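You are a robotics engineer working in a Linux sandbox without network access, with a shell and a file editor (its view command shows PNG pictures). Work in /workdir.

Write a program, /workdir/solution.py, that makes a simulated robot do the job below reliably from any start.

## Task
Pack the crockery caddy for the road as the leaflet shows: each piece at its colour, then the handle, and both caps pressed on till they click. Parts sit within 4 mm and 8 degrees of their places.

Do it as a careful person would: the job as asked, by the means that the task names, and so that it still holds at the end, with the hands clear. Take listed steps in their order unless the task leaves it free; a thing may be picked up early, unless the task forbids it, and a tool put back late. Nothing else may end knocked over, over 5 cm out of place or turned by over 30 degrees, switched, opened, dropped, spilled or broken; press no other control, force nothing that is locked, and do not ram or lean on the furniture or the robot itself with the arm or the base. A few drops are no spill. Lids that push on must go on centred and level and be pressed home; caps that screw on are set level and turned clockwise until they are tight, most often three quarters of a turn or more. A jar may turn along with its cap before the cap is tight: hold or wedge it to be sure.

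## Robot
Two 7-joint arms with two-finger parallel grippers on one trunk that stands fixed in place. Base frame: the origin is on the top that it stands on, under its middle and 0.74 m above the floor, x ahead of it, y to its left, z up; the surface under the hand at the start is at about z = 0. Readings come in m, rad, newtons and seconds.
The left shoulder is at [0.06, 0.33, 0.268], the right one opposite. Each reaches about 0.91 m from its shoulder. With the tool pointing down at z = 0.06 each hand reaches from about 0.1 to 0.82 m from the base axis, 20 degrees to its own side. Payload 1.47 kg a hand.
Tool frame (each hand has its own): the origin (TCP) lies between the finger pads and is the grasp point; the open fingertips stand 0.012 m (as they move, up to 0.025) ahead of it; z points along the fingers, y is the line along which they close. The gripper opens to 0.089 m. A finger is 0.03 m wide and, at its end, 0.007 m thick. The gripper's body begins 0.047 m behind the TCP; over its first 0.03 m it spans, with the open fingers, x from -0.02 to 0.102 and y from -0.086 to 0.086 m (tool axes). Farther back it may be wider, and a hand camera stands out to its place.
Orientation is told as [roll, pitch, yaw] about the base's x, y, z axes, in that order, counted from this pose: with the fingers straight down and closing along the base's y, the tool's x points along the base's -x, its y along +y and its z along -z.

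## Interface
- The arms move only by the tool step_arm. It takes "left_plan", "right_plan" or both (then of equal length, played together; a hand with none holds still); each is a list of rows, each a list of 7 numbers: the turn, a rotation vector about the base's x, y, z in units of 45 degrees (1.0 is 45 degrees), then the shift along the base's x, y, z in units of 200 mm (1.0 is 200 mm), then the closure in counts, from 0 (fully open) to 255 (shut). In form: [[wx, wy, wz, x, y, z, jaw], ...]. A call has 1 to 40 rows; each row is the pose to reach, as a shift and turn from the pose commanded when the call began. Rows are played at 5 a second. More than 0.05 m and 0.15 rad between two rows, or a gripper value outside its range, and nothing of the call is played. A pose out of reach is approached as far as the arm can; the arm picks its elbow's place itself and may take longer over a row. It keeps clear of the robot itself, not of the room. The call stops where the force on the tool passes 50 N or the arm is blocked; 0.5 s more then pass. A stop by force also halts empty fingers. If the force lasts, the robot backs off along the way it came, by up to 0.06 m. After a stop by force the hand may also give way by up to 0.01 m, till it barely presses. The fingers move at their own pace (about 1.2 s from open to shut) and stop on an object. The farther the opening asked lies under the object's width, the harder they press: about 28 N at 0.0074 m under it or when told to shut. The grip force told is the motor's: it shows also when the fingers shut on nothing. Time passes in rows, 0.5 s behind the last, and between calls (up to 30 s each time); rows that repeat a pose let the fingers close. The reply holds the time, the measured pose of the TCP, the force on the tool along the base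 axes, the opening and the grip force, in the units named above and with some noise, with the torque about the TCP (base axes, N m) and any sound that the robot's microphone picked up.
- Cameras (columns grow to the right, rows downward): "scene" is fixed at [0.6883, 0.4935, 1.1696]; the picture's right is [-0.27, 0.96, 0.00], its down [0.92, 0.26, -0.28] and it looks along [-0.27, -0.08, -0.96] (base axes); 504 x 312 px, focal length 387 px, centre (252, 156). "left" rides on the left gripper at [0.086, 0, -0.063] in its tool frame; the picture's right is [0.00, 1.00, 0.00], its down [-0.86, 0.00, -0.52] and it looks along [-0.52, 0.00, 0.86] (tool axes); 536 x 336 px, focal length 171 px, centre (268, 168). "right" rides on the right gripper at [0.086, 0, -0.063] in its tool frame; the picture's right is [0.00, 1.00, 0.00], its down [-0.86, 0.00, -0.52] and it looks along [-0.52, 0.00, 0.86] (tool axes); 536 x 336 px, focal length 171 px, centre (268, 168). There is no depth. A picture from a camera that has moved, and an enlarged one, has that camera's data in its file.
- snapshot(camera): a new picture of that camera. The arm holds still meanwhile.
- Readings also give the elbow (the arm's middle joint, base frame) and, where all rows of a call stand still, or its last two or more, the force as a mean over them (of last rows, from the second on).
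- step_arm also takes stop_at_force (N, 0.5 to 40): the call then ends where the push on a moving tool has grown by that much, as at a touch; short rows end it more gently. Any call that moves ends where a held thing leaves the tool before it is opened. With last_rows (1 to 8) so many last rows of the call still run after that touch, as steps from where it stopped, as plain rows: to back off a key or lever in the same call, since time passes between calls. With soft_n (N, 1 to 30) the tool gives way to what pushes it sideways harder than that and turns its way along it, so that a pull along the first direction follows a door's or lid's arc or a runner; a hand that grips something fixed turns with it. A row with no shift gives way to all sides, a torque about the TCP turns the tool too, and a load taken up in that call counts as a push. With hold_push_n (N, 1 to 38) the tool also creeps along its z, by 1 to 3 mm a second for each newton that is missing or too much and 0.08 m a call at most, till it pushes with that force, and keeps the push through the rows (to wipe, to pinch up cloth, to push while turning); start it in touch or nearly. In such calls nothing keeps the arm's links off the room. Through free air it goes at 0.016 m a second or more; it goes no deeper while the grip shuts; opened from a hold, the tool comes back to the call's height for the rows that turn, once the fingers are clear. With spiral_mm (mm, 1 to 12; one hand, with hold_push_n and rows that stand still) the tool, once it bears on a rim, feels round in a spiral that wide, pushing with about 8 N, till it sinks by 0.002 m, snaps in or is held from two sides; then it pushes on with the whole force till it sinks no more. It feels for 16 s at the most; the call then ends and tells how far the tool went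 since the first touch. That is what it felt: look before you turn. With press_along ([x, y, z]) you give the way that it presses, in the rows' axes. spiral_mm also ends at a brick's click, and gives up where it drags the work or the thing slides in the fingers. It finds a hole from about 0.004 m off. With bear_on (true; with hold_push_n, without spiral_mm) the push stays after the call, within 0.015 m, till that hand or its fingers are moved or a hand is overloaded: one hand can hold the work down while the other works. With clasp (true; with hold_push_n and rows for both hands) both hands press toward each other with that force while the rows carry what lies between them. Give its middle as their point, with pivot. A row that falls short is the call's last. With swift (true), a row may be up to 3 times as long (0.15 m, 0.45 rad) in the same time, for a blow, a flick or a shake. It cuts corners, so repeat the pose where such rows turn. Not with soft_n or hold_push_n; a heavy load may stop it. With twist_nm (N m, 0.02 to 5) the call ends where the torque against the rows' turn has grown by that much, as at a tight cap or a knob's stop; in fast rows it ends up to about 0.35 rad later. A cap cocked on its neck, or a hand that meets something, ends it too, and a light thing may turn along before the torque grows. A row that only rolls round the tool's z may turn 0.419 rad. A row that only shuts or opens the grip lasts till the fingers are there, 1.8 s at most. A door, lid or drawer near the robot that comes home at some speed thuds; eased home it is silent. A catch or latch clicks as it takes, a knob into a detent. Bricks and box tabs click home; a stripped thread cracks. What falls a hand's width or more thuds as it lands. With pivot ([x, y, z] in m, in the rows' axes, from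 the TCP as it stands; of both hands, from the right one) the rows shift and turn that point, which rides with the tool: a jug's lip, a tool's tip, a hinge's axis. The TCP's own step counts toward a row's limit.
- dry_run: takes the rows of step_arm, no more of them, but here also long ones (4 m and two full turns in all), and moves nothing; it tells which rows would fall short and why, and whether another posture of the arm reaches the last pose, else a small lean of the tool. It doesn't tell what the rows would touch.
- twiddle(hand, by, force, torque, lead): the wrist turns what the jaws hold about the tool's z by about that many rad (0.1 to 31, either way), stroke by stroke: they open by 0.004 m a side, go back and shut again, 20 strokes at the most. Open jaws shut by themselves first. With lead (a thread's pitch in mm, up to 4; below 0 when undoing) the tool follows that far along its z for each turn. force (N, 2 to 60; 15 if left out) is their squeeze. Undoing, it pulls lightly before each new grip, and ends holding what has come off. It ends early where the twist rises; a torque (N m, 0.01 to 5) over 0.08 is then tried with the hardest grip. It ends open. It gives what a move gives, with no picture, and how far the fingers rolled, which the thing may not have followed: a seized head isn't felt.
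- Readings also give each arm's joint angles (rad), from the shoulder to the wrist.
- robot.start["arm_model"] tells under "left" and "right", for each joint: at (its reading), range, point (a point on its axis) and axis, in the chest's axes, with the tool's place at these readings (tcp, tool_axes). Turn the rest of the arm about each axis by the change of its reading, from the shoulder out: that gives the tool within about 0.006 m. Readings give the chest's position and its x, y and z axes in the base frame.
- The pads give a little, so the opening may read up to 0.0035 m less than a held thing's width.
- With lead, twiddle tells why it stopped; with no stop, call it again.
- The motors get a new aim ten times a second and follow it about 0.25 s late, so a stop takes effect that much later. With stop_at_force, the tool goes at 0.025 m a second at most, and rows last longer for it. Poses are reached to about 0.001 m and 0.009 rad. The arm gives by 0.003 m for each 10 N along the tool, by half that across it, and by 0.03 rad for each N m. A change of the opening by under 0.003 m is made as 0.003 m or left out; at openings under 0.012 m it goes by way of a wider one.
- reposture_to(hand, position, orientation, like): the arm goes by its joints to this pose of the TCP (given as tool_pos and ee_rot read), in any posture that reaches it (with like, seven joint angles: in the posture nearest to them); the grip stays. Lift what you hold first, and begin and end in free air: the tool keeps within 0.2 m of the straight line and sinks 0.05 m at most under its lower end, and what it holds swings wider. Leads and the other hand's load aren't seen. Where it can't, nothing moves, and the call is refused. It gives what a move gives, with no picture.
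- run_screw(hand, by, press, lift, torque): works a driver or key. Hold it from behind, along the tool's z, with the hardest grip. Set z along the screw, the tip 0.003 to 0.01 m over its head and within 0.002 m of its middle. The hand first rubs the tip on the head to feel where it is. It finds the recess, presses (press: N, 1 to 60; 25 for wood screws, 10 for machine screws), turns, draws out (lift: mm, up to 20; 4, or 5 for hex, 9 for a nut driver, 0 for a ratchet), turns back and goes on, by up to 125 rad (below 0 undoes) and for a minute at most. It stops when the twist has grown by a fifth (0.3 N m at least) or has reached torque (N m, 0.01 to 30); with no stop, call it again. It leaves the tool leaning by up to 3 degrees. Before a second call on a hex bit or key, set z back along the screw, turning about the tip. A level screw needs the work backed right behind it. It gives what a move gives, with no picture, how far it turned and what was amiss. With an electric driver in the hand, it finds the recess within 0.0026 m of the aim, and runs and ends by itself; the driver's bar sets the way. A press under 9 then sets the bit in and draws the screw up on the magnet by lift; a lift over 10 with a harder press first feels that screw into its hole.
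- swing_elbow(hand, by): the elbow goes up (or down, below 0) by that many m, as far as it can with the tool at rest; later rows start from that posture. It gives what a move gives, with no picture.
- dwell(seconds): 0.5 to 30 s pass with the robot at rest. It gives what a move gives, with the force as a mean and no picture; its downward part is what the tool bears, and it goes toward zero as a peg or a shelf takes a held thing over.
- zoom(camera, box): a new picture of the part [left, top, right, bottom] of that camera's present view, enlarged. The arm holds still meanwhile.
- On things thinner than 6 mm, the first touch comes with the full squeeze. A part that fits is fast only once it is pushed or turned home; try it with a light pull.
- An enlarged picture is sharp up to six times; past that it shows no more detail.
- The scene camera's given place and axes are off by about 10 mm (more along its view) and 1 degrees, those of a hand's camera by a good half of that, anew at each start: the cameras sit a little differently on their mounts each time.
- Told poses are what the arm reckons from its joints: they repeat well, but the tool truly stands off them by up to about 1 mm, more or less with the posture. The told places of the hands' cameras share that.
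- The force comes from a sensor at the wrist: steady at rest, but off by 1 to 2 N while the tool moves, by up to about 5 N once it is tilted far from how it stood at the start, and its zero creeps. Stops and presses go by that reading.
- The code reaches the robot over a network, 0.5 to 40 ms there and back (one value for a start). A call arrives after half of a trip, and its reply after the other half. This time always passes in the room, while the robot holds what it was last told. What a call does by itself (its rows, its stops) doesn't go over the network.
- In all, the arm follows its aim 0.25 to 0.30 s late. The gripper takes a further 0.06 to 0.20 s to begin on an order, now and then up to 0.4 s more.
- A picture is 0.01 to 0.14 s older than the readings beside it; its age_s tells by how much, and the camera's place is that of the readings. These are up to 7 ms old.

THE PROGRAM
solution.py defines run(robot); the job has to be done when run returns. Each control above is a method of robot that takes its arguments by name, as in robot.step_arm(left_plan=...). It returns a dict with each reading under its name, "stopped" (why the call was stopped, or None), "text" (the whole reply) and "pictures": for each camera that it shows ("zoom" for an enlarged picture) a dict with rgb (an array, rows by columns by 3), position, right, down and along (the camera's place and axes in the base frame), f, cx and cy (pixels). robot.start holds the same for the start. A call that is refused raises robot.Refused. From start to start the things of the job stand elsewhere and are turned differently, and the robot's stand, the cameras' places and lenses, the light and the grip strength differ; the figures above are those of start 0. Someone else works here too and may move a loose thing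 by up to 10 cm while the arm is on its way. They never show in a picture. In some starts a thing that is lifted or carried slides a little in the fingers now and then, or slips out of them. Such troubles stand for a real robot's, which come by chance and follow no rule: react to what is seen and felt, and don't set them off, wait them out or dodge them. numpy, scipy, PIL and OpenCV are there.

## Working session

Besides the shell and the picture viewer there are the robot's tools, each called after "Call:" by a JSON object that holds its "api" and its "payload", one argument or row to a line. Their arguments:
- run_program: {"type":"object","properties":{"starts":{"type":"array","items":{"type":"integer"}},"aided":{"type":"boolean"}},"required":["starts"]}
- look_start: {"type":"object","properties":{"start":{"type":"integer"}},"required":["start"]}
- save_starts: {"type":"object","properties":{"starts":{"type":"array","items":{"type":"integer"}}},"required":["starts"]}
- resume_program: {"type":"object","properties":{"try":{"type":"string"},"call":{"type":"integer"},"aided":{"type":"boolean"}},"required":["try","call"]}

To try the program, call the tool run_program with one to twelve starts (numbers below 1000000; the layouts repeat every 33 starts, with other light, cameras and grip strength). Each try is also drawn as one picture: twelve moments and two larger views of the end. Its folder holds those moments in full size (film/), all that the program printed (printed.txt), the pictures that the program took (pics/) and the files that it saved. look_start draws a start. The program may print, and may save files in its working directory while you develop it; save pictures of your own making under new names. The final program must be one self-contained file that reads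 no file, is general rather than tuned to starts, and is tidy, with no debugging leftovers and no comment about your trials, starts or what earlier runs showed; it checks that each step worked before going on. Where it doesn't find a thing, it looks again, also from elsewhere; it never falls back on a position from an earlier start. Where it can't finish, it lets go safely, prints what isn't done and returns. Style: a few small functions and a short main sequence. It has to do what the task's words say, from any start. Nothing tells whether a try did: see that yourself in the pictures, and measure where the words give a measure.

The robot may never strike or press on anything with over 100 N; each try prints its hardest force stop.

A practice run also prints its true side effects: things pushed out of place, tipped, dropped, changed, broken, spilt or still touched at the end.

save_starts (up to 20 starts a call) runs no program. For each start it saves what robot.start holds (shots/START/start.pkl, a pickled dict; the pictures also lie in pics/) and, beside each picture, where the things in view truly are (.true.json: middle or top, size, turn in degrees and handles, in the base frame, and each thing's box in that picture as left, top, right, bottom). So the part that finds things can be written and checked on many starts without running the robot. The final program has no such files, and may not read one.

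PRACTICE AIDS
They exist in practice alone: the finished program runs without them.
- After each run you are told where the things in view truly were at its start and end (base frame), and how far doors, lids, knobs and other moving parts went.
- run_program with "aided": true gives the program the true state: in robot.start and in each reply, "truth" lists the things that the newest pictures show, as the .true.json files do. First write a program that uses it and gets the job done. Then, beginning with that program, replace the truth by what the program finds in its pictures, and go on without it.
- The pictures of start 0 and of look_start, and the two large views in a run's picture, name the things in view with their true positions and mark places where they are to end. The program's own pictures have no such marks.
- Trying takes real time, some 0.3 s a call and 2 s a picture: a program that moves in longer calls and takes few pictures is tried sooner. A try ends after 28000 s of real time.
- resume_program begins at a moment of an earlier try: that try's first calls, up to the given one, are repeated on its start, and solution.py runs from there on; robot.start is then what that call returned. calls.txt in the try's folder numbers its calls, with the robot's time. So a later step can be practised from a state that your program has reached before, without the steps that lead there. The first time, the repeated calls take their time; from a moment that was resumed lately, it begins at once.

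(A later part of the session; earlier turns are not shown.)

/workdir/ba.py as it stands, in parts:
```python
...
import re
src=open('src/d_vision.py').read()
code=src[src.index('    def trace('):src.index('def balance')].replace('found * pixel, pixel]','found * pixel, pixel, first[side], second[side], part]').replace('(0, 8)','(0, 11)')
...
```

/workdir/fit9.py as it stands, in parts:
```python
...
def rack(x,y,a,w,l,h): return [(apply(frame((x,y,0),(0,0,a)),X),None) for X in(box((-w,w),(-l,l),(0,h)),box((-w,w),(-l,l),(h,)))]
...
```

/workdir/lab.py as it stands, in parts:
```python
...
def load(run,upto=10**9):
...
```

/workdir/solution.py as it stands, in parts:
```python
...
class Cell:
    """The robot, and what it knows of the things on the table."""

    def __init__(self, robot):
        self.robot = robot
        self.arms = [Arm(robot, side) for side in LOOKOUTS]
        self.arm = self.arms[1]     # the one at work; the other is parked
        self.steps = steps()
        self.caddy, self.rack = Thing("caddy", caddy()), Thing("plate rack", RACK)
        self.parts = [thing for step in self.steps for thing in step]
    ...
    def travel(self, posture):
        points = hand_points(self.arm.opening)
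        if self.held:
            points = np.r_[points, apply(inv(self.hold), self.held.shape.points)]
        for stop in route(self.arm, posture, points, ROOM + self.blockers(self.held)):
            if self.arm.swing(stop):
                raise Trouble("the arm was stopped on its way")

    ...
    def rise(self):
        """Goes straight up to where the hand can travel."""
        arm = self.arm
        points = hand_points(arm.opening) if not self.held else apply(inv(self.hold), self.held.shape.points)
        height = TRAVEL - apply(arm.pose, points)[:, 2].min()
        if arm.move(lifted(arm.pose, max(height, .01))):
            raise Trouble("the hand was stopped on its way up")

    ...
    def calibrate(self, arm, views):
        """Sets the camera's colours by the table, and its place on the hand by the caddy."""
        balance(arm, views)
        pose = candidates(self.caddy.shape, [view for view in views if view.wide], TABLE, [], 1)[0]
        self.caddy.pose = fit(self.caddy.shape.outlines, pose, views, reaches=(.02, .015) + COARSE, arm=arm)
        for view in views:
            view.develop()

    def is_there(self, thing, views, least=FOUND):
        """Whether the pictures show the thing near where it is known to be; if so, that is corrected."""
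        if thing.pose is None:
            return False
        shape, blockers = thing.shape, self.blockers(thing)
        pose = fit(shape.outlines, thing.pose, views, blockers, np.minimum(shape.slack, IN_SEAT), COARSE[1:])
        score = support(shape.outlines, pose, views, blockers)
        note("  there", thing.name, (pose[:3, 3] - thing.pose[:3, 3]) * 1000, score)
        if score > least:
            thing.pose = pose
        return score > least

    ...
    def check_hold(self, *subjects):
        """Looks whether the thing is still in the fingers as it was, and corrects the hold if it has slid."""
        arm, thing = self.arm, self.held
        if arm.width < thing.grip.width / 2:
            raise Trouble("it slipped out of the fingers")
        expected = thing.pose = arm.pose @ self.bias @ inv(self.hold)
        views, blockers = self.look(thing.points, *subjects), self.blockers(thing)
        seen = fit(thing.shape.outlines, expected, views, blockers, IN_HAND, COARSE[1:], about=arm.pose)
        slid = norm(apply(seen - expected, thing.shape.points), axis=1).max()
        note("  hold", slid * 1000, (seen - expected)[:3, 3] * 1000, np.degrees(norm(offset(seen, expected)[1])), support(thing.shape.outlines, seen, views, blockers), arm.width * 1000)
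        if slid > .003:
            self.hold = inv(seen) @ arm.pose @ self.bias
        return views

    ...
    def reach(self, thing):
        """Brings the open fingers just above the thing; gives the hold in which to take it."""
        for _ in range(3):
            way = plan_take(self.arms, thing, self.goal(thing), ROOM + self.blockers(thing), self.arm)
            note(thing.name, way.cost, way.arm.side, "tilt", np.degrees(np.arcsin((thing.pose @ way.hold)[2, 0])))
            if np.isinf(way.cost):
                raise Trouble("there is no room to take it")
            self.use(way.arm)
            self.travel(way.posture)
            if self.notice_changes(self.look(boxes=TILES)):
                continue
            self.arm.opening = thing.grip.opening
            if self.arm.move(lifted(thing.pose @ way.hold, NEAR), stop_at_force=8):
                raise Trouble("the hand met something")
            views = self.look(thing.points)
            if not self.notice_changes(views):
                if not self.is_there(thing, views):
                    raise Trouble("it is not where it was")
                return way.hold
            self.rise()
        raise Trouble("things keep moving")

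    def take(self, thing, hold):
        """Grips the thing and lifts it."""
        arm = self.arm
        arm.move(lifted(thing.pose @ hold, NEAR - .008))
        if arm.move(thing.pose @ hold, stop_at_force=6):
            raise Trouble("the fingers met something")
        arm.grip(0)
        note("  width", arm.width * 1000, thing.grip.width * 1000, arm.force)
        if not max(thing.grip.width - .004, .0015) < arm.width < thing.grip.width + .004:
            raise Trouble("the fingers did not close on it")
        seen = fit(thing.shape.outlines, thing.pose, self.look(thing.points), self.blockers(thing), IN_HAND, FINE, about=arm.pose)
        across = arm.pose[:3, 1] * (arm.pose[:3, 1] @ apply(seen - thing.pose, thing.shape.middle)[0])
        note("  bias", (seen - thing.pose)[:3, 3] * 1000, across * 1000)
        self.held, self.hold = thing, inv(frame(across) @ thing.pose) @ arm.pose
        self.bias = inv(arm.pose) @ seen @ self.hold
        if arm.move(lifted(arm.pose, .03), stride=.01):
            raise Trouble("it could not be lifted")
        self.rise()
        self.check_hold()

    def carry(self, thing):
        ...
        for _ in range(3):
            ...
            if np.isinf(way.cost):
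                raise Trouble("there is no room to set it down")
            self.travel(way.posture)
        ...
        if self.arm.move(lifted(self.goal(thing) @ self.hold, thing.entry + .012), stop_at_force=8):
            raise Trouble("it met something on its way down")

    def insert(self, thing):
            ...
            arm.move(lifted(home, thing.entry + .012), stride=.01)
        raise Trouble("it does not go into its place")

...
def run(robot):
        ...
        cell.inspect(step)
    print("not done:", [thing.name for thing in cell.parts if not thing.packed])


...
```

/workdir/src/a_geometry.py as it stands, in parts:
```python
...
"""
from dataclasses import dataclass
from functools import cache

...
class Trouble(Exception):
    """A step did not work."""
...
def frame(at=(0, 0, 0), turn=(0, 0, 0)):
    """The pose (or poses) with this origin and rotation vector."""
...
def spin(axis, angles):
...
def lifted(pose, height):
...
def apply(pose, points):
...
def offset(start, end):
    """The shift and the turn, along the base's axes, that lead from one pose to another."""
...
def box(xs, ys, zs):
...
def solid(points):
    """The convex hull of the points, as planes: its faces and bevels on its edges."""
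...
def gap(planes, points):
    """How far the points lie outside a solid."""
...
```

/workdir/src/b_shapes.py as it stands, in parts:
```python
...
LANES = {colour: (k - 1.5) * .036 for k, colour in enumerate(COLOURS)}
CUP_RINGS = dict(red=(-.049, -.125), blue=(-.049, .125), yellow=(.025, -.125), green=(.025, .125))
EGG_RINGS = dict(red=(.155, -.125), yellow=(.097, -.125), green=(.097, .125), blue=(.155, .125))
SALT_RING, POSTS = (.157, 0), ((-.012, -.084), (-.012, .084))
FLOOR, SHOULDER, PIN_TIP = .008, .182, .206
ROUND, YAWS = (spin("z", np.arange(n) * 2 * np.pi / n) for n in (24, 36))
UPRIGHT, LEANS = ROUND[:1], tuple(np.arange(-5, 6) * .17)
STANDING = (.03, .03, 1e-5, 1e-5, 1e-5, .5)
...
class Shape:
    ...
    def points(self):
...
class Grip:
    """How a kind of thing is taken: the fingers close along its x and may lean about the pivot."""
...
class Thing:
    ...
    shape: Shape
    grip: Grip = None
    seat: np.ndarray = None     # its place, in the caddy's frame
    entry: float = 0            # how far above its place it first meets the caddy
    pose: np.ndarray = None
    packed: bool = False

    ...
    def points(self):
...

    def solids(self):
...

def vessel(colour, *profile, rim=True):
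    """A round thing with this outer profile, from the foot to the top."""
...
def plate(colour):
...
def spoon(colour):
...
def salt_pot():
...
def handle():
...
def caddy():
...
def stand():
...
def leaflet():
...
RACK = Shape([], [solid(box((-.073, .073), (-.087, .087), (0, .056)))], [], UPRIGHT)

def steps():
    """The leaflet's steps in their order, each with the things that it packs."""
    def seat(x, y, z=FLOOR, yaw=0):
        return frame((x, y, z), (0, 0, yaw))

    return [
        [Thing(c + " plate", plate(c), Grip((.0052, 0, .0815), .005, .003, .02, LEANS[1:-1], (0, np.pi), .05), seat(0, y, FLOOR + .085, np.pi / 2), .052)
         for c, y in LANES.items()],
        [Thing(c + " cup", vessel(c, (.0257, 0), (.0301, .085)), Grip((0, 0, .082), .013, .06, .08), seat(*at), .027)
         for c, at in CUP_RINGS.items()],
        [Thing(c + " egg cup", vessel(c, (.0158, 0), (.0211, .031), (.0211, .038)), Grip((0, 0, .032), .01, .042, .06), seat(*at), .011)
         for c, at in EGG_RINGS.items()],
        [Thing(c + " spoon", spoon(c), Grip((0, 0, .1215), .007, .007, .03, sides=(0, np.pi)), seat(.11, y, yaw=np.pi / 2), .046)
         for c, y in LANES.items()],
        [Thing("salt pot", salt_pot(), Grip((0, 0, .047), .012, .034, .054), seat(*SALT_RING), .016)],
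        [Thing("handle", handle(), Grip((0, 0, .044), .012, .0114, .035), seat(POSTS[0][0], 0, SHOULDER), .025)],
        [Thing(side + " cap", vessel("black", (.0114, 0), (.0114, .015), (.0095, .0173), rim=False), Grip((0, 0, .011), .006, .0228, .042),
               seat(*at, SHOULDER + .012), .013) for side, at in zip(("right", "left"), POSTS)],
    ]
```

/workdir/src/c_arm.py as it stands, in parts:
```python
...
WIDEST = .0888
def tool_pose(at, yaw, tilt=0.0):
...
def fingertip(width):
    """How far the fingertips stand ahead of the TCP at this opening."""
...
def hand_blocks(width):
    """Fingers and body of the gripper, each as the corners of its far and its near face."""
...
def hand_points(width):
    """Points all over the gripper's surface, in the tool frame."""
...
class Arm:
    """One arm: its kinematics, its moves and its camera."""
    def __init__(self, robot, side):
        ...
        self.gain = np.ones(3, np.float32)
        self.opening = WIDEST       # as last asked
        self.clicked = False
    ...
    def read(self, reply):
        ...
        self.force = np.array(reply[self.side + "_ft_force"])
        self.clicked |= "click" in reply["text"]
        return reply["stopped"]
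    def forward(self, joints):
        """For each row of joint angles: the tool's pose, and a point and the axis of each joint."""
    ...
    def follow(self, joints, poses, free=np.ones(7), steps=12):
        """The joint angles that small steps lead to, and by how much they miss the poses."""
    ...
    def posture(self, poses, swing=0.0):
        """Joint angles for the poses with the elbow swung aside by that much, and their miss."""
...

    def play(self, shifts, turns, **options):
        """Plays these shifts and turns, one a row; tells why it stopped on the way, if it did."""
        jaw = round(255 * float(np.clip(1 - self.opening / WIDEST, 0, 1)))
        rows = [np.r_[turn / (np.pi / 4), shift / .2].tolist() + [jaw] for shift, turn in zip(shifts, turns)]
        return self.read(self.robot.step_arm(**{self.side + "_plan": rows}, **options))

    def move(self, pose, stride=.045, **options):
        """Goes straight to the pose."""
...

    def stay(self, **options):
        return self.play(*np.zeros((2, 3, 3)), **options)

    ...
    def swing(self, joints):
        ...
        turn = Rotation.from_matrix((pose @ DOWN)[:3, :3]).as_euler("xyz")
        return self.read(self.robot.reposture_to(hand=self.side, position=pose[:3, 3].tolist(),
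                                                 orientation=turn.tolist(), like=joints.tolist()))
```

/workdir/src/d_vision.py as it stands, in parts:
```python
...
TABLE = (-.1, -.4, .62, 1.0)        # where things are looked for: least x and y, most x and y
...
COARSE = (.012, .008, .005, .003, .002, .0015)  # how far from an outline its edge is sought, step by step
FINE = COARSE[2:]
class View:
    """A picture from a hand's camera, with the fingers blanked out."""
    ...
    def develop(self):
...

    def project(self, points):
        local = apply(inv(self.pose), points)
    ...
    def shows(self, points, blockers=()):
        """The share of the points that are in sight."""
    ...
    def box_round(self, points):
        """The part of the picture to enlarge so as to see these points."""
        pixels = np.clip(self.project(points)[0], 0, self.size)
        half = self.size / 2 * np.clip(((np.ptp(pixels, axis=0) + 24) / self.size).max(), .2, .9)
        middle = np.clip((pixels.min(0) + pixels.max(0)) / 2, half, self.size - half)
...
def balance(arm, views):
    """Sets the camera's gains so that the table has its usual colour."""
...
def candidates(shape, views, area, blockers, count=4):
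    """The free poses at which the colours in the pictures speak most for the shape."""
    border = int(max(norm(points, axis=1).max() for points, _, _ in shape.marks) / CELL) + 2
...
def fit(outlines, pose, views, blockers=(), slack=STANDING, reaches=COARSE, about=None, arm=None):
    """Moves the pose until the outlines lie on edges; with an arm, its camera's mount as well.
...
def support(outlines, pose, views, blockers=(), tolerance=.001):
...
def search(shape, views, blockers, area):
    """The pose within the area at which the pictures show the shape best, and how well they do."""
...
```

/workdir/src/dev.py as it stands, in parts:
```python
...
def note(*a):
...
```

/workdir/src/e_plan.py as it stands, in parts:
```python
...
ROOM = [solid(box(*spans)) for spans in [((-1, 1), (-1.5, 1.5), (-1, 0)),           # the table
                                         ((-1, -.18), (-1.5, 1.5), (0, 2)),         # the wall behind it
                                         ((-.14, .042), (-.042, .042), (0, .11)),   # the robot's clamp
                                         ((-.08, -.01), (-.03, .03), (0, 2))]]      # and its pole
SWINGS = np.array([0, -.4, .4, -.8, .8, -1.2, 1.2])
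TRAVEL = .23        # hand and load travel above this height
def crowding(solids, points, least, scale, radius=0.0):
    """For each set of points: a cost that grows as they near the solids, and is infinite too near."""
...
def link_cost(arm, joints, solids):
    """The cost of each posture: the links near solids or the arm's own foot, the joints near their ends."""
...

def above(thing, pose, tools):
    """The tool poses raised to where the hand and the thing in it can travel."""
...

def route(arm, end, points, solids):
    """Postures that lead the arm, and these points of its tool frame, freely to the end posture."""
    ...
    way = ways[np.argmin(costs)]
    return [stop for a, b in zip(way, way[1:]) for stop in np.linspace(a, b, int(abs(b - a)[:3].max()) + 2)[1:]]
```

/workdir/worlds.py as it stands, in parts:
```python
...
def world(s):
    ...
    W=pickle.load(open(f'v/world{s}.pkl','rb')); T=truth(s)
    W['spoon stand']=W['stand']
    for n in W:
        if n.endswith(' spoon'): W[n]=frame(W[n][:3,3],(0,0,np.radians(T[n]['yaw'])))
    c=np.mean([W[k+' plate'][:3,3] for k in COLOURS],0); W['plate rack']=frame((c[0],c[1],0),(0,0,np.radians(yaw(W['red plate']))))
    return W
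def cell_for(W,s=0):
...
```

```bash
cd /workdir && cp -r src src_010 && python - <<'E'
import re
def sub(f,a,b,n=1):
    s=open(f).read(); assert a in s,(f,a); open(f,'w').write(s.replace(a,b) if n==0 else s.replace(a,b,n))
f='src/b_shapes.py'
sub(f,'''    grip: Grip = None
    seat''','''    grips: tuple = ()           # the ways to take it, the best first
    seat''')
s=open(f).read(); i=s.index('def steps():')
s=s[:i]+'''def steps():
    """The leaflet's steps in their order, each with the things that it packs."""
    def seat(x, y, z=FLOOR, yaw=0):
        return frame((x, y, z), (0, 0, yaw))

    # A plate stands against its slot's wall, and on a facet of its rim so that it does not roll.
    plates = [Thing(c + " plate", plate(c), [Grip((.0052, 0, .0815), .005, .003, .02, LEANS[1:-1], BOTH_SIDES, .05)],
                    seat(0, y - .0017, FLOOR + .0843, np.pi / 2) @ spin("x", np.pi / 24), .052) for c, y in LANES.items()]
    cups = [Thing(c + " cup", vessel(c, (.0257, 0), (.0301, .085)), [Grip((0, 0, .082), .013, .06, .08)], seat(*at), .027)
            for c, at in CUP_RINGS.items()]
    egg_cups = [Thing(c + " egg cup", vessel(c, (.0158, 0), (.0211, .031), (.0211, .038)),
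                      [Grip((0, 0, .032), .01, .042, .06)], seat(*at), .011) for c, at in EGG_RINGS.items()]
    by_bowl = Grip((0, 0, .1215), .007, .007, .03, sides=BOTH_SIDES)
    by_stem = Grip((0, 0, .066), .012, .0114, .05, (-1.02, -.85, 1.02), np.arange(24) * np.pi / 12)
    spoons = [Thing(c + " spoon", spoon(c), [by_bowl, by_stem], seat(.11, y, yaw=np.pi / 2), .046) for c, y in LANES.items()]
    salt = Thing("salt pot", salt_pot(), [Grip((0, 0, .047), .012, .034, .054)], seat(*SALT_RING), .016)
    top = Thing("handle", handle(), [Grip((0, 0, .044), .012, .0114, .035)], seat(POSTS[0][0], 0, SHOULDER), .025)
    caps = [Thing(side + " cap", vessel("black", (.0114, 0), (.0114, .015), (.0095, CAP_TOP), rim=False),
                  [Grip((0, 0, .011), .006, .0228, .042)], seat(*at, SHOULDER + .012), .013)
            for side, at in zip(("right", "left"), POSTS)]
    return [plates, cups, egg_cups, spoons, [salt], [top], caps]
'''
open(f,'w').write(s)
sub(f,'FLOOR, SHOULDER, PIN_TIP = .008, .182, .206','FLOOR, SHOULDER, PIN_TIP, CAP_TOP = .008, .182, .206, .0173')
sub(f,'UPRIGHT, LEANS = ROUND[:1], tuple(np.arange(-5, 6) * .17)','UPRIGHT, LEANS, BOTH_SIDES = ROUND[:1], tuple(np.arange(-5, 6) * .17), (0, np.pi)')

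f='src/c_arm.py'
sub(f,'''self.clicked |= "click" in reply["text"]''','''self.clicked |= any(sound in str(reply.get("heard")) for sound in ("click", "snap"))''')
sub(f,'''    def play(self, shifts''','''    def order(self, control, **arguments):
        """Gives the robot an order; tells why it stopped on the way, if it did."""
        try:
            return self.read(getattr(self.robot, control)(**arguments))
        except self.robot.Refused as refusal:
            raise Trouble(f"the robot refused a move ({refusal})") from refusal

    def play(self, shifts''')
sub(f,'''"""Plays these shifts and turns, one a row; tells why it stopped on the way, if it did."""''','''"""Plays these shifts and turns, one a row."""''')
sub(f,'''self.read(self.robot.step_arm(**{self.side + "_plan": rows}, **options))''','''self.order("step_arm", **{self.side + "_plan": rows}, **options)''')
sub(f,'''    def stay(self, **options):
        return self.play(*np.zeros((2, 3, 3)), **options)''','''    def stay(self, rows=3, **options):
        return self.play(*np.zeros((2, rows, 3)), **options)''')
sub(f,'''        return self.read(self.robot.reposture_to(hand=self.side, position=pose[:3, 3].tolist(),
                                                 orientation=turn.tolist(), like=joints.tolist()))''','''        return self.order("reposture_to", hand=self.side, position=pose[:3, 3].tolist(),
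                          orientation=turn.tolist(), like=joints.tolist())''')
sub(f,'''        self.opening = WIDEST       # as last asked''','''        self.opening = WIDEST       # as last asked''')

f='src/d_vision.py'
sub(f,'''    def project(self, points):''','''    def corrected(self, change):
        """The same picture, as from a camera whose pose is changed by that much."""
        view = copy(self)
        view.told = change @ self.told
        return view

    def project(self, points):''')
sub(f,'/ self.size).max(), .2, .9)','/ self.size).max(), .17, .9)')
sub('src/a_geometry.py','from dataclasses import dataclass\n','from copy import copy\nfrom dataclasses import dataclass\n')

f='src/e_plan.py'
s=open(f).read(); i=s.index('def above('); j=s.index('def route(')
s=s[:i]+'''def above(thing, pose, tools, width):
    """The tool poses raised to where the hand and the thing in it can travel."""
    lowest = np.minimum(apply(tools, hand_points(width))[..., 2].min(-1), apply(pose, thing.shape.points)[:, 2].min())
    return lifted(tools, np.maximum(TRAVEL - lowest, .04))


def grasps(grip):
    """The tool poses of this grip, in the thing's frame."""
    tools = tool_pose((0, 0, 0), np.add(grip.sides, np.pi / 2)[:, None], np.array([grip.leans])).reshape(-1, 4, 4)
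    return frame(grip.pivot, (0, grip.slope, 0)) @ tools @ frame((0, 0, grip.bite - fingertip(grip.width)))


def approach_costs(arms, thing, pose, holds, widths, solids, least=.001):
    """For each arm: the cost of each hold, turned in all ways that are alike, and the posture to come down from.

    The widths are those of the open and the shut fingers."""
    tools = (pose @ thing.shape.alike @ holds[:, None]).reshape(-1, 4, 4)
    cost = np.where(tools[:, 2, 2] < -.5, 2 + 2 * tools[:, 2, 2], np.inf)
    for rise, width in [(0, widths[0]), (.05, widths[0]), (0, widths[1])]:
        ok = np.isfinite(cost)
        cost[ok] += crowding(solids, apply(lifted(tools[ok], rise), hand_points(width)), least, .006)
    for arm in arms:
        costs, postures = cost.copy(), np.zeros((len(tools), 7))
        ok = np.isfinite(cost) & (norm(pose[:2, 3] - arm.points[0, :2]) < .8)
        costs[~ok] = np.inf
        if ok.any():
            low, swing = np.repeat(tools[ok], len(SWINGS), 0), np.tile(SWINGS, ok.sum())
            high = above(thing, pose, low, widths[1])
            start, miss = arm.posture(high, swing)
            total, joints = np.where(miss < 1e-4, .6 * abs(swing), np.inf), start.copy()
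            for part in np.linspace(0, 1, 4):
                go = np.isfinite(total)
                if go.any():
                    joints[go], miss = arm.follow(joints[go], (high + part * (low - high))[go], steps=4)
                    total[go] += np.where(miss < 1e-4, link_cost(arm, joints[go], solids) / 3, np.inf)
            best = total.reshape(ok.sum(), -1).argmin(1) + np.arange(ok.sum()) * len(SWINGS)
            costs[ok], postures[ok] = cost[ok] + total[best], start[best]
        yield costs.reshape(len(holds), -1), postures.reshape(len(holds), -1, 7)


@dataclass
class Approach:
    """A way to bring an arm's hand to a thing: straight down from a posture."""
    cost: float
    arm: Arm
    posture: np.ndarray
    grip: Grip
    hold: np.ndarray        # the tool's pose in the thing's frame


def plan_take(arms, thing, goal, solids, busy):
    """The best way to take the thing so that it can be set down at the goal, or None."""
    for grip in thing.grips:
        holds, ways = grasps(grip), []
        takes = approach_costs(arms, thing, thing.pose, holds, (grip.opening, grip.width), solids)
        puts = approach_costs(arms, thing, goal, holds, (grip.loose, grip.width), solids)
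        for arm, (take, postures), (put, _) in zip(arms, takes, puts):
            cost = take + put.min(1, keepdims=True) + (arm is not busy)
            i, j = np.unravel_index(cost.argmin(), cost.shape)
            ways.append(Approach(cost[i, j], arm, postures[i, j], grip, thing.shape.alike[j] @ holds[i]))
        way = min(ways, key=lambda way: way.cost)
        if np.isfinite(way.cost):
            return way
    return None


def plan_put(arm, thing, grip, hold, goal, solids):
    """The best way to set down at the goal a thing that is held like that, or None."""
    (cost, postures), = approach_costs([arm], thing, goal, hold[None], (grip.loose, grip.width), solids, -.002)
    j = cost.argmin()
    return Approach(cost[0, j], arm, postures[0, j], grip, thing.shape.alike[j] @ hold) if np.isfinite(cost[0, j]) else None


def free_spots(solids):
    """Upright poses on the table, well apart and turned in several ways, the roomiest first."""
    spots = box(np.arange(.2, .51, .02), np.arange(-.2, .85, .02), [.005])
    room = np.min([gap(planes, spots) for planes in solids], 0)
    while room.max() > .05:
        spot = spots[room.argmax()]
        yield from frame(spot * (1, 1, 0)) @ ROUND[::6]
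        room[norm(spots - spot, axis=1) < .1] = 0


'''+s[j:]
s=s.replace('int(abs(b - a)[:3].max()) + 2','int(abs(b - a).max() / .9) + 2')
open(f,'w').write(s)
E
cat > src/f_cell.py <<'E'


# ---------------------------------------------------------------- the work

PARKED = dict(left=tool_pose((.36, .72, .36), -1.7, -.6), right=tool_pose((.40, -.46, .35), 1.7, -.7))
LOOKOUTS = dict(right=[((.36, -.12, .28), -2.9, .1), ((.30, .10, .28), -4.5, 0), ((.33, .20, .28), -3.0, -.2),
                       ((.28, .22, .28), -1.4, .35), ((.27, .12, .28), .2, 0), ((.25, -.05, .30), -1.5, .2)],
                left=[((.28, .72, .32), -1.57, .2), ((.42, .62, .30), -3.14, 0), ((.38, .47, .30), -4.7, 0),
                      ((.40, .18, .30), -4.7, 0), ((.42, 0, .30), -3.6, 0), ((.43, .30, .28), -3.14, 0),
                      ((.38, .42, .30), -1.3, 0)])
CHECKS = [LOOKOUTS["left"][k] for k in (3, 5, 6)]
TILES = ([20, 0, 288, 168], [248, 0, 516, 168], [134, 110, 402, 278])
IN_HAND = (.005, .001, .005, .01, .1, .01)      # how far a held thing may be off, in the tool frame
IN_SEAT = (.004, .004, .002, .07, .07, .1)      # and a packed thing, in its own
NEAR = .05      # the hand looks from this far above its grasp
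FOUND = .3      # the least support for a thing that is there
HOME = .0035    # a thing that is lowered to within this of its place is in it
PRESS = Grip((0, 0, CAP_TOP), 0, 0, 0)


class Cell:
    """The robot, and what it knows of the things on the table."""

    def __init__(self, robot):
        self.robot = robot
        self.arms = [Arm(robot, side) for side in LOOKOUTS]
        self.idle, self.arm = self.arms     # the parked arm and the one at work
        self.steps = steps()
        self.caddy, self.rack = Thing("caddy", caddy()), Thing("plate rack", RACK)
        self.parts = [thing for step in self.steps for thing in step]
        self.sought = [Thing("leaflet", leaflet()), Thing("spoon stand", stand())] + self.parts
        self.held = self.grip = self.hold = self.origin = self.bias = None
        self.surveys = 0

    def blockers(self, *but):
        things = [thing for thing in [self.caddy, self.rack] + self.sought if thing.pose is not None and thing not in but]
        return [arm.foot for arm in self.arms] + [planes for thing in things for planes in thing.solids()]

    def goal(self, thing):
        return self.caddy.pose @ thing.seat

    def place(self, thing, pose):
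        """Takes note of where a thing is; what is packed goes with the caddy."""
        for part in self.parts:
            if thing is self.caddy and part.packed:
                part.pose = pose @ inv(thing.pose) @ part.pose
        thing.pose = pose

    def plan(self, thing, goal, without=()):
        return plan_take(self.arms, thing, goal, ROOM + self.blockers(thing, *without), self.arm)

    # ------------------------------------------------------------ getting about

    def outline(self):
        """Points on the hand and on what it holds, in the tool frame."""
        if not self.held:
            return hand_points(self.arm.opening)
        return np.r_[hand_points(self.grip.width), apply(inv(self.hold), self.held.shape.points)]

    def travel(self, posture):
        for stop in route(self.arm, posture, self.outline(), ROOM + self.blockers(self.held)):
            if self.arm.swing(stop):
                raise Trouble("the arm was stopped on its way")

    def go(self, pose):
        self.travel(self.arm.posture(pose[None])[0][0])

    def park(self):
        self.go(PARKED[self.arm.side])

    def use(self, arm):
        if arm is not self.arm:
            self.park()
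            self.idle, self.arm = self.arm, arm

    def rise(self):
        """Goes straight up, gently at first, to where the hand can travel."""
        arm = self.arm
        height = TRAVEL - apply(arm.pose, self.outline())[:, 2].min()
        start = arm.pose
        if height > 0 and (arm.move(lifted(start, .03), stride=.01) or height > .03 and arm.move(lifted(start, height))):
            raise Trouble("the hand was stopped on its way up")

    # ------------------------------------------------------------ looking

    def look(self, *subjects, boxes=(), arm=None):
        """A picture from a hand, by default the working one, and enlargements of these sets of points."""
        arm = arm or self.arm
        wide = View(self.robot.snapshot(camera=arm.side)["pictures"][arm.side], arm, True)
        boxes = list(boxes) + [wide.box_round(points) for points in subjects if wide.shows(points) > .1]
        return [wide] + [View(self.robot.zoom(camera=arm.side, box=b)["pictures"]["zoom"], arm, False) for b in boxes]

    def tour(self, arm, lookouts, *subjects, boxes=(), aside=0):
        views = []
        self.use(arm)
        for at, yaw, tilt in lookouts:
            self.go(tool_pose(np.add(at, (.03 * aside, 0, .04 * aside)), yaw + .3 * aside, tilt))
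            views += self.look(*subjects, boxes=boxes)
        return views

    def calibrate(self, arm, views):
        """Sets the camera's colours by the table, and its place on the hand by the caddy."""
        balance(arm, views)
        outlines = self.caddy.shape.outlines
        for pose in candidates(self.caddy.shape, [view for view in views if view.wide], TABLE, []):
            pose = fit(outlines, pose, views, reaches=(.02, .015) + COARSE, arm=arm)
            if support(outlines, pose, views) > FOUND:
                for view in views:
                    view.develop()
                return pose
            arm.mount = np.eye(4)
        raise Trouble("the caddy is not to be seen")

    def is_there(self, thing, views):
        """Whether the pictures show the thing near where it is known to be; if so, that is corrected."""
        if thing.pose is None:
            return False
        shape, blockers = thing.shape, self.blockers(thing)
        pose = fit(shape.outlines, thing.pose, views, blockers, np.minimum(shape.slack, IN_SEAT), COARSE[1:])
        score = support(shape.outlines, pose, views, blockers)
        note("  there", thing.name, (pose[:3, 3] - thing.pose[:3, 3]) * 1000, score)
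        if score > FOUND:
            self.place(thing, pose)
        return score > FOUND

    def survey(self):
        """Finds all things from the lookouts of both hands, which differ from one survey to the next."""
        views, first, aside = [], self.caddy.pose is None, self.surveys % 2
        self.surveys += 1
        for arm in self.arms:
            own = self.tour(arm, LOOKOUTS[arm.side], boxes=TILES, aside=aside)
            found = self.calibrate(arm, own) if first else self.caddy.pose
            views += own
        self.caddy.pose = found
        if not first:
            self.find_again(self.caddy, views, TABLE)
        lost = [thing for thing in self.sought if not thing.packed and not self.is_there(thing, views)]
        for thing in lost:
            thing.pose = None
        for thing in lost:
            pose, score = search(thing.shape, views, self.blockers(), TABLE)
            thing.pose = pose if score > FOUND else None
            note("  search", thing.name, None if pose is None else pose[:3, 3], score) if not first or score < .38 else 0
        plates = np.array([thing.pose for thing in self.steps[0] if thing.pose is not None])
        if first and len(plates):
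            self.rack.pose = frame(plates[:, :3, 3].mean(0) * (1, 1, 0), (0, 0, np.arctan2(*plates[0, 1::-1, 0])))

    def find_again(self, thing, views, area):
        """If the thing is in plain view but no longer where it was, finds it within the area; tells if it did."""
        shape, blockers = thing.shape, self.blockers(thing, *[part for part in self.parts if part.packed and thing is self.caddy])
        before = support(shape.outlines, thing.pose, views, blockers, .002)
        if before > FOUND / 2 or max(view.shows(thing.points, blockers) for view in views if view.wide) < .2:
            return False
        pose, score = search(shape, views, blockers, area)
        note("  doubt", thing.name, before, score, None if pose is None else (pose - thing.pose)[:3, 3] * 1000)
        if score > FOUND:
            self.place(thing, pose)
        return score > FOUND

    def notice_changes(self, views):
        """Whether any loose thing near the hand has been moved; if so, it is found anew."""
        near = [thing for thing in [self.caddy] + self.sought[1:] if thing.pose is not None and not thing.packed
                and thing is not self.held and norm((thing.pose - self.arm.pose)[:2, 3]) < .3]
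        return any([self.find_again(thing, views, np.tile(thing.pose[:2, 3], 2) + (-.13, -.13, .13, .13)) for thing in near])

    def has_slid(self, views):
        """Whether the held thing has slid, as its own hand and the parked one see it; if so, the hold is corrected."""
        arm, thing = self.arm, self.held
        shape = thing.shape
        views = [view.corrected(arm.pose @ self.bias @ inv(arm.pose)) for view in views] + self.look(thing.points, arm=self.idle)
        blockers = self.blockers(thing) + [solid(apply(arm.pose, np.r_[block])) for block in hand_blocks(arm.width)[:3]]
        note("  watch", len(self.look(self.caddy.points, arm=self.idle)))
        starts = [lifted(arm.pose @ spin("y", turn) @ inv(self.hold), -drop) for drop in (0, .006) for turn in (0, -.12, .12)]
        poses = [fit(shape.outlines, start, views, blockers, IN_HAND, FINE, about=arm.pose) for start in starts]
        scores = [support(shape.outlines, pose, views, blockers) for pose in poses + [thing.pose]]
        seen = poses[np.argmax(scores[:-1])]
        slid = norm(apply(seen - thing.pose, shape.points), axis=1).max() > .003 and max(scores) > scores[-1] + .15
        note("  hold", norm(apply(seen - thing.pose, shape.points), axis=1).max() * 1000, apply(seen - thing.pose, shape.middle)[0] * 1000, np.degrees(norm(offset(seen, thing.pose)[1])), max(scores[:-1]), scores[-1], "SLID" * int(slid))
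        if slid:
            self.hold = inv(seen) @ arm.pose
        return slid

    # ------------------------------------------------------------ handling

    def reach(self, thing, spot):
        """Brings the open fingers just above the thing, to take it to the spot or else to its place."""
        for _ in range(3):
            way = self.plan(thing, self.goal(thing) if spot is None else spot)
            if not way:
                raise Trouble("there is no room to take it")
            note(thing.name, way.cost, way.arm.side, "tilt", np.degrees(np.arcsin((thing.pose @ way.hold)[2, 0])))
            self.use(way.arm)
            self.travel(way.posture)
            if self.notice_changes(self.look(boxes=TILES)):
                continue
            self.arm.opening = way.grip.opening
            if self.arm.move(lifted(thing.pose @ way.hold, NEAR), stop_at_force=8):
                raise Trouble("the hand met something")
            views = self.look(thing.points)
            if not self.notice_changes(views):
                if self.is_there(thing, views):
                    return way
                thing.pose = None
                raise Trouble("it is not where it was")
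            self.rise()
        raise Trouble("things keep moving")

    def take(self, thing, spot=None):
        """Grips the thing and lifts it."""
        way = self.reach(thing, spot)
        arm, grip = way.arm, way.grip
        arm.move(lifted(thing.pose @ way.hold, NEAR - .008))
        if arm.move(thing.pose @ way.hold, stop_at_force=6):
            raise Trouble("the fingers met something")
        arm.grip(0)
        note("  width", arm.width * 1000, grip.width * 1000, arm.force)
        if not max(grip.width - .004, .0015) < arm.width < grip.width + .004:
            raise Trouble("the fingers did not close on it")
        seen = fit(thing.shape.outlines, thing.pose, self.look(thing.points), self.blockers(thing), IN_HAND, FINE, about=arm.pose)
        across = arm.pose[:3, 1] * (arm.pose[:3, 1] @ apply(seen - thing.pose, thing.shape.middle)[0])
        note("  bias", (seen - thing.pose)[:3, 3] * 1000, across * 1000)
        self.held, self.grip, self.origin = thing, grip, frame(across) @ thing.pose
        self.hold, self.bias = inv(self.origin) @ arm.pose, inv(arm.pose) @ self.origin @ inv(seen) @ arm.pose
        self.rise()

    def carry(self, spot=None):
        """Brings the held thing just above the spot, or else above its place."""
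        arm, thing = self.arm, self.held
        for _ in range(4):
            goal = self.goal(thing) if spot is None else spot
            way = plan_put(arm, thing, self.grip, self.hold, goal, ROOM + self.blockers(thing))
            if not way:
                raise Trouble("there is no room to set it down")
            self.travel(way.posture)
            if arm.width < self.grip.width / 2:
                raise Trouble("it slipped out of the fingers")
            self.hold, thing.pose = way.hold, arm.pose @ inv(way.hold)
            views = self.look(thing.points, self.caddy.points)
            if not self.has_slid(views) | self.notice_changes(views):
                if arm.move(lifted(goal @ self.hold, thing.entry + .012), stop_at_force=8):
                    raise Trouble("it met something on its way down")
                return
        raise Trouble("it keeps sliding in the fingers")

    def aim(self):
        """Looks closely at the caddy round the held thing's place; gives the tool's pose with the thing in it."""
        thing, outlines = self.held, self.caddy.shape.outlines
        thing.pose, mouth = self.arm.pose @ inv(self.hold), lifted(self.goal(thing), thing.entry)
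        views = self.look(np.r_[apply(mouth, thing.shape.points), apply(self.goal(thing), thing.shape.points)])
        seen = fit(outlines, self.caddy.pose, views, self.blockers(), (.003, .003, .001, 1e-5, 1e-5, .005), COARSE[1:], about=frame(mouth[:3, 3]))
        shift = (seen @ thing.seat - self.goal(thing))[:3, 3]
        note("  caddy", shift * 1000, support(outlines, seen, views, self.blockers()))
        self.place(self.caddy, frame(shift * (1, 1, 0)) @ self.caddy.pose)
        return self.goal(thing) @ self.hold

    def insert(self):
        """Lowers the held thing into its place, feeling for the way in where it has to."""
        arm, thing = self.arm, self.held
        for _ in range(4):
            self.carry()
            home = self.aim()
            arm.move(lifted(home, thing.entry + .005), stride=.005)
            arm.move(lifted(home, -.002), stride=.002, stop_at_force=5)
            note("  down", (arm.pose - home)[:3, 3] * 1000, arm.force)
            if (arm.pose - home)[2, 3] > HOME:
                arm.stay(hold_push_n=10, spiral_mm=3, press_along=[0, 0, -1])
                note("  spiral", (arm.pose - home)[:3, 3] * 1000, arm.force, arm.width * 1000)
            if (arm.pose - home)[2, 3] < HOME:
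                return
            self.rise()
        raise Trouble("it does not go into its place")

    def release(self, pose):
        """Lets go of the held thing, which stands at this pose."""
        self.held.pose, self.held = pose, None
        self.arm.grip(self.grip.loose)
        self.rise()

    def set_down(self, spot):
        self.carry(spot)
        self.arm.move(lifted(spot @ self.hold, -.003), stride=.002, stop_at_force=4)
        self.release(spot)

    def press(self, cap):
        """Presses the cap down with the shut fingertips till it clicks."""
        arm = self.arm
        way = plan_put(arm, cap, PRESS, grasps(PRESS)[len(LEANS) // 2], cap.pose, ROOM + self.blockers(cap))
        if not way:
            raise Trouble("there is no room to press it")
        arm.grip(0)
        self.travel(way.posture)
        top = cap.pose @ way.hold
        arm.move(lifted(top, .008), stop_at_force=5)
        arm.move(lifted(top, -.003), stride=.002, stop_at_force=4)
        note("  touch", (arm.pose - top)[:3, 3] * 1000, arm.force)
        for force in (15, 26, 38):
            if not arm.clicked:
                arm.stay(8, hold_push_n=force)
                note("  press", force, (arm.pose - top)[:3, 3] * 1000, arm.force, arm.clicked)
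        if not arm.clicked:
            arm.move(lifted(top, -.013), stride=.0005)
            note("  press hard", (arm.pose - top)[:3, 3] * 1000, arm.force, arm.clicked)
        self.rise()
        if not arm.clicked:
            raise Trouble("it does not click")

    def pack(self, thing):
        self.take(thing)
        self.arm.clicked = False
        self.insert()
        self.release(self.goal(thing))
        if thing in self.steps[-1] and not self.arm.clicked:
            self.press(thing)
        thing.packed = True

    def make_room(self, thing):
        """Sets aside a loose thing that is in the way of packing this one, or else this one, to take it anew."""
        ends = np.array([thing.pose, self.goal(thing)])
        others = [other for other in self.parts if other is not thing and not other.packed and other.pose is not None]
        others.sort(key=lambda other: norm((ends - other.pose)[:, :2, 3], axis=1).min())
        mover = next((others[k] for k in range(min(len(others), 4)) if self.plan(thing, ends[1], others[:k + 1])), thing)
        for spot in free_spots(self.blockers()):
            if mover not in self.steps[0] and self.plan(mover, spot):
                note("ASIDE", mover.name, spot[:2, 3])
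                self.take(mover, spot)
                return self.set_down(spot)
        raise Trouble("there is no room to take it")

    def recover(self):
        """Puts back what the hand still holds, and gets the hand clear."""
        arm = self.arm
        if self.held and arm.width > self.grip.width / 2:
            self.rise()
            self.set_down(self.origin)
        elif self.held:
            self.release(self.origin)
        else:
            arm.grip(min(round(arm.width + .01, 3), WIDEST))
            self.rise()

    def inspect(self, step):
        """Looks at the caddy from three sides; what does not sit in its place no longer counts as packed."""
        packed = [thing for thing in self.parts if thing.packed]
        views = self.tour(self.arms[1], CHECKS, self.caddy.points, *[thing.points for thing in step if thing.packed])
        self.is_there(self.caddy, views)
        for thing in packed:
            shape, goal, blockers = thing.shape, self.goal(thing), self.blockers(thing)
            seen = fit(shape.outlines, goal, views, blockers, IN_SEAT, COARSE[1:])
            scores = [support(shape.outlines, pose, views, blockers) for pose in (goal, seen)]
            off = abs(apply(seen - goal, shape.middle)).max()
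            note("  seated", thing.name, apply(seen - goal, shape.middle)[0] * 1000, np.degrees(offset(goal, seen)[1]), *scores) if thing in step or off > .002 else 0
            if scores[1] < FOUND / 2 or off > .004 and scores[1] > scores[0] + .15:
                note("MISPLACED", thing.name)
                thing.pose, thing.packed = seen, False


def do_step(cell, step):
    """Packs the things of a step, each as soon as there is room, and checks that they sit right."""
    due = cell.parts[:cell.parts.index(step[-1]) + 1]
    for _ in range(3 * len(step) + 3):
        left = [thing for thing in due if not thing.packed and thing.troubles < TRIES]
        if not left:
            return
        thing = left[0]
        try:
            if thing.pose is None:
                thing.troubles += 1
                cell.survey()
                continue
            thing = next((thing for thing in left if thing.pose is not None and cell.plan(thing, cell.goal(thing))), None)
            if not thing:
                thing = left[0]
                cell.make_room(thing)
                continue
            cell.pack(thing)
            if left == [thing]:
                cell.inspect(step)
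        except Trouble as trouble:
            note("TROUBLE", thing.name, trouble)
            thing.troubles += 1
            cell.recover()


TRIES = 4


def run(robot):
    cell = Cell(robot)
    for arm in cell.arms:
        arm.move(lifted(arm.pose, max(0, .37 - arm.pose[2, 3])))
    cell.survey()
    for step in cell.steps:
        do_step(cell, step)
    cell.park()
    print("not done:", [thing.name for thing in cell.parts if not thing.packed])
E
sed -i 's/^    packed: bool = False/    packed: bool = False\n    troubles: int = 0/' src/b_shapes.py
sed -i 's/\[-700:\]/[-330:]/' src/dev.py
cat > t3.py <<'E'
from worlds import *
def ty(T): return round(np.degrees(np.arctan2(-T[0,1],T[1,1]))), round(np.degrees(np.arcsin(T[2,0])))
class Dry(Cell):
    """plans and routes only"""
    def setq(s,q): s.arm.joints=q; s.arm.pose=s.arm.forward(q[None])[0][0]
    def travel(s,posture):
        s.calls+=len(route(s.arm,posture,s.outline(),ROOM+s.blockers(s.held))); s.setq(posture)
    def take(s,thing,spot=None):
        way=s.plan(thing,s.goal(thing) if spot is None else spot); s.use(way.arm); s.travel(way.posture); s.arm.opening=way.grip.opening
        if way.cost>8 or way.arm.side=='right' or way.grip is not thing.grips[0]: s.out.append('%s %.1f%s%s'%(thing.name,way.cost,way.arm.side[0],'' if way.grip is thing.grips[0] else ' stem%s'%(ty(thing.pose@way.hold),)))
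        s.held,s.grip,s.hold,s.origin=thing,way.grip,way.hold,thing.pose
    def carry(s,spot=None):
        way=plan_put(s.arm,s.held,s.grip,s.hold,s.goal(s.held) if spot is None else spot,ROOM+s.blockers(s.held)); s.travel(way.posture)
    def insert(s): s.carry()
    def set_down(s,spot): s.carry(spot); s.release(spot)
    def release(s,pose): s.held.pose,s.held=pose,None; s.arm.opening=s.grip.loose
    def press(s,cap):
        way=plan_put(s.arm,cap,PRESS,grasps(PRESS)[len(LEANS)//2],cap.pose,ROOM+s.blockers(cap))
        if not way: raise Trouble('press')
        s.out.append('press %.1f'%way.cost); s.arm.opening=0; s.travel(way.posture)
    def inspect(s,step):
        s.use(s.arms[1])
        for l in CHECKS: s.go(tool_pose(*l))
    def recover(s): s.held=None
def trial(W,name):
    c=Dry(types.SimpleNamespace(start=pickle.load(open('shots/0/start.pkl','rb')))); c.out=[]; c.calls=0
    for t in [c.caddy,c.rack]+c.sought: t.pose=W[t.name]
    for a,l in zip(c.arms,(LOOKOUTS['right'][-1],LOOKOUTS['left'][-1])): a.joints=a.posture(tool_pose(*l)[None])[0][0]
    c.use(c.arms[0]); c.use(c.arms[1])
    for g in c.steps: do_step(c,g)
    c.park(); print(name,c.calls,'; '.join(c.out),'NOT DONE' if not all(t.packed for t in c.parts) else '',flush=True)
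if __name__=='__main__':
  for s in map(int,sys.argv[1:]): trial(world(s),s)
E
(python t3.py 0 4 > v/o1.txt 2>&1 &  python t3.py 5 11 > v/o2.txt 2>&1; wait); cat v/o1.txt v/o2.txt
```

```text
TROUBLE red spoon there is no room to take it
TROUBLE red spoon there is no room to take it
TROUBLE red spoon there is no room to take it
TROUBLE red spoon there is no room to take it
0 126 press 3.0; press 5.1 NOT DONE
ASIDE green spoon [ 0.5 -0.2]
ASIDE green spoon [0.5  0.84]
TROUBLE left cap press
TROUBLE left cap press
TROUBLE left cap press
TROUBLE left cap press
4 157 red egg cup 3.1r; yellow egg cup 2.6r; green spoon 1.4l stem(0, -49); press 1.8; left cap 11.4l; left cap 8.0r; left cap 7.0r; left cap 7.0r NOT DONE
ASIDE red spoon [ 0.26 -0.2 ]
5 142 press 3.0; press 5.1 
11 154 press 3.1; press 5.0 
```

```bash
cd /workdir && cat > t4.py <<'E'
from worlds import *
c=cell_for(world(0))
for g in c.steps[:3]:
    for t in g: t.pose=c.goal(t)
t=c.steps[3][0]; print(t.pose[:3,3],yaw(t.pose)); a=c.arms[1]
names=['table','wall','clamp','pole','rfoot','lfoot']+[k.name for k in [c.caddy,c.rack]+c.sought if k is not t for _ in k.solids()]
sol=ROOM+c.blockers(t)
for grip in t.grips:
  for H in grasps(grip):
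    T=t.pose@H; z=T[:3,2]
    if z[2]>-.5 or (grip is t.grips[1] and not(-z[0]>0 and -z[1]>-.1)): continue
    P=np.r_[apply(T,hand_points(grip.opening)),apply(lifted(T,.05),hand_points(grip.opening))]
    g=np.array([gap(p,P).min() for p in sol]); k=g.argmin()
    if g[k]<-.02: continue
    print('from %4.0f lean %2.0f cam %s'%(np.degrees(np.arctan2(-z[1],-z[0])),np.degrees(np.arccos(-z[2])),'up' if T[2,0]>0 else 'dn'),names[k],round(g[k]*1000),end=' ')
    if g[k]>0:
        q,m=a.posture(np.repeat(T[None],7,0),SWINGS); print(m.round(3),link_cost(a,q,sol).round(1),q[0].round(1),end='')
    print()
E
python t4.py
```

```text
[ 0.1433  0.417  -0.    ] 52.0
from  -38 lean 49 cam dn caddy -6 
from  -38 lean 39 cam dn blue plate -5 
from  -38 lean 29 cam dn blue plate -5 
from  -38 lean 19 cam dn blue plate -2 
from  -38 lean 10 cam dn blue plate 0 
from -180 lean  0 cam dn lfoot 0 [0.    0.    0.    0.01  0.01  0.148 0.148] [inf inf inf inf inf inf inf] [-0.8 -1.6  0.   3.2 -0.   1.6 -1.5]
from  142 lean 10 cam up lfoot 0 [0.    0.    0.    0.    0.018 0.09  0.151] [inf inf inf inf inf inf 0.9] [-1.2 -1.6  0.   3.2  0.2  1.6 -1.8]
from  142 lean 19 cam up lfoot 0 [0.    0.    0.    0.    0.    0.059 0.145] [inf inf inf inf inf inf inf] [-1.5 -1.4  0.   3.2  0.3  1.6 -2.2]
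from  142 lean 29 cam up lfoot 1 [0.    0.    0.    0.    0.    0.    0.121] [inf inf inf inf inf inf inf] [-1.7 -1.2  0.   3.1  0.4  1.6 -2.4]
from  142 lean 39 cam up lfoot 1 [0.   0.   0.   0.   0.   0.   0.04] [inf inf inf inf inf inf inf] [-1.8 -0.9  0.   3.1  0.4  1.6 -2.6]
from  142 lean 49 cam up leaflet 0 
from  142 lean 39 cam dn leaflet -16 
from  142 lean 29 cam dn leaflet -3 
from  142 lean 19 cam dn lfoot 0 [0.    0.    0.    0.    0.    0.059 0.145] [inf inf inf inf inf inf 1.4] [-1.5 -1.4  0.   3.2  0.3  1.6  1. ]
from  142 lean 10 cam dn lfoot 0 [0.    0.    0.    0.    0.018 0.089 0.151] [inf inf inf inf inf inf 0.5] [-1.2 -1.6  0.   3.2  0.2  1.6  1.3]
from -180 lean  0 cam dn lfoot 0 [0.    0.    0.    0.01  0.01  0.148 0.148] [inf inf inf inf inf inf inf] [-0.8 -1.6  0.   3.2 -0.   1.6  1.7]
from  -38 lean 10 cam up lfoot 2 [0.    0.    0.    0.013 0.    0.146 0.08 ] [inf inf inf inf inf inf inf] [-0.5 -1.5  0.   3.2 -0.2  1.6  2. ]
from  -38 lean 19 cam up lfoot 3 [0.    0.    0.    0.    0.    0.132 0.054] [inf inf inf inf inf inf inf] [-0.2 -1.3  0.   3.1 -0.3  1.5  2.3]
from  -38 lean 29 cam up lfoot 4 [0.    0.    0.    0.    0.    0.102 0.   ] [inf inf inf inf inf inf inf] [-0.  -1.   0.   3.1 -0.3  1.5  2.5]
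from  -38 lean 39 cam up caddy -3 
from  -38 lean 49 cam up caddy -6 
from   37 lean 58 cam dn blue cup -15 
from   37 lean 49 cam dn blue cup -11 
from   52 lean 58 cam dn blue cup -19 
from   52 lean 49 cam dn blue cup -13 
from   67 lean 58 cam dn blue cup -16 
from   67 lean 49 cam dn blue cup -13 
from   82 lean 58 cam dn blue cup -5 
from   82 lean 49 cam dn blue cup -5 
from    7 lean 58 cam up blue cup -15 
from   22 lean 58 cam up blue cup -14 
from   37 lean 58 cam up blue cup -15 
from   52 lean 58 cam up blue cup -19 
from   67 lean 58 cam up blue cup -16 
from   82 lean 58 cam up blue cup -5 
```

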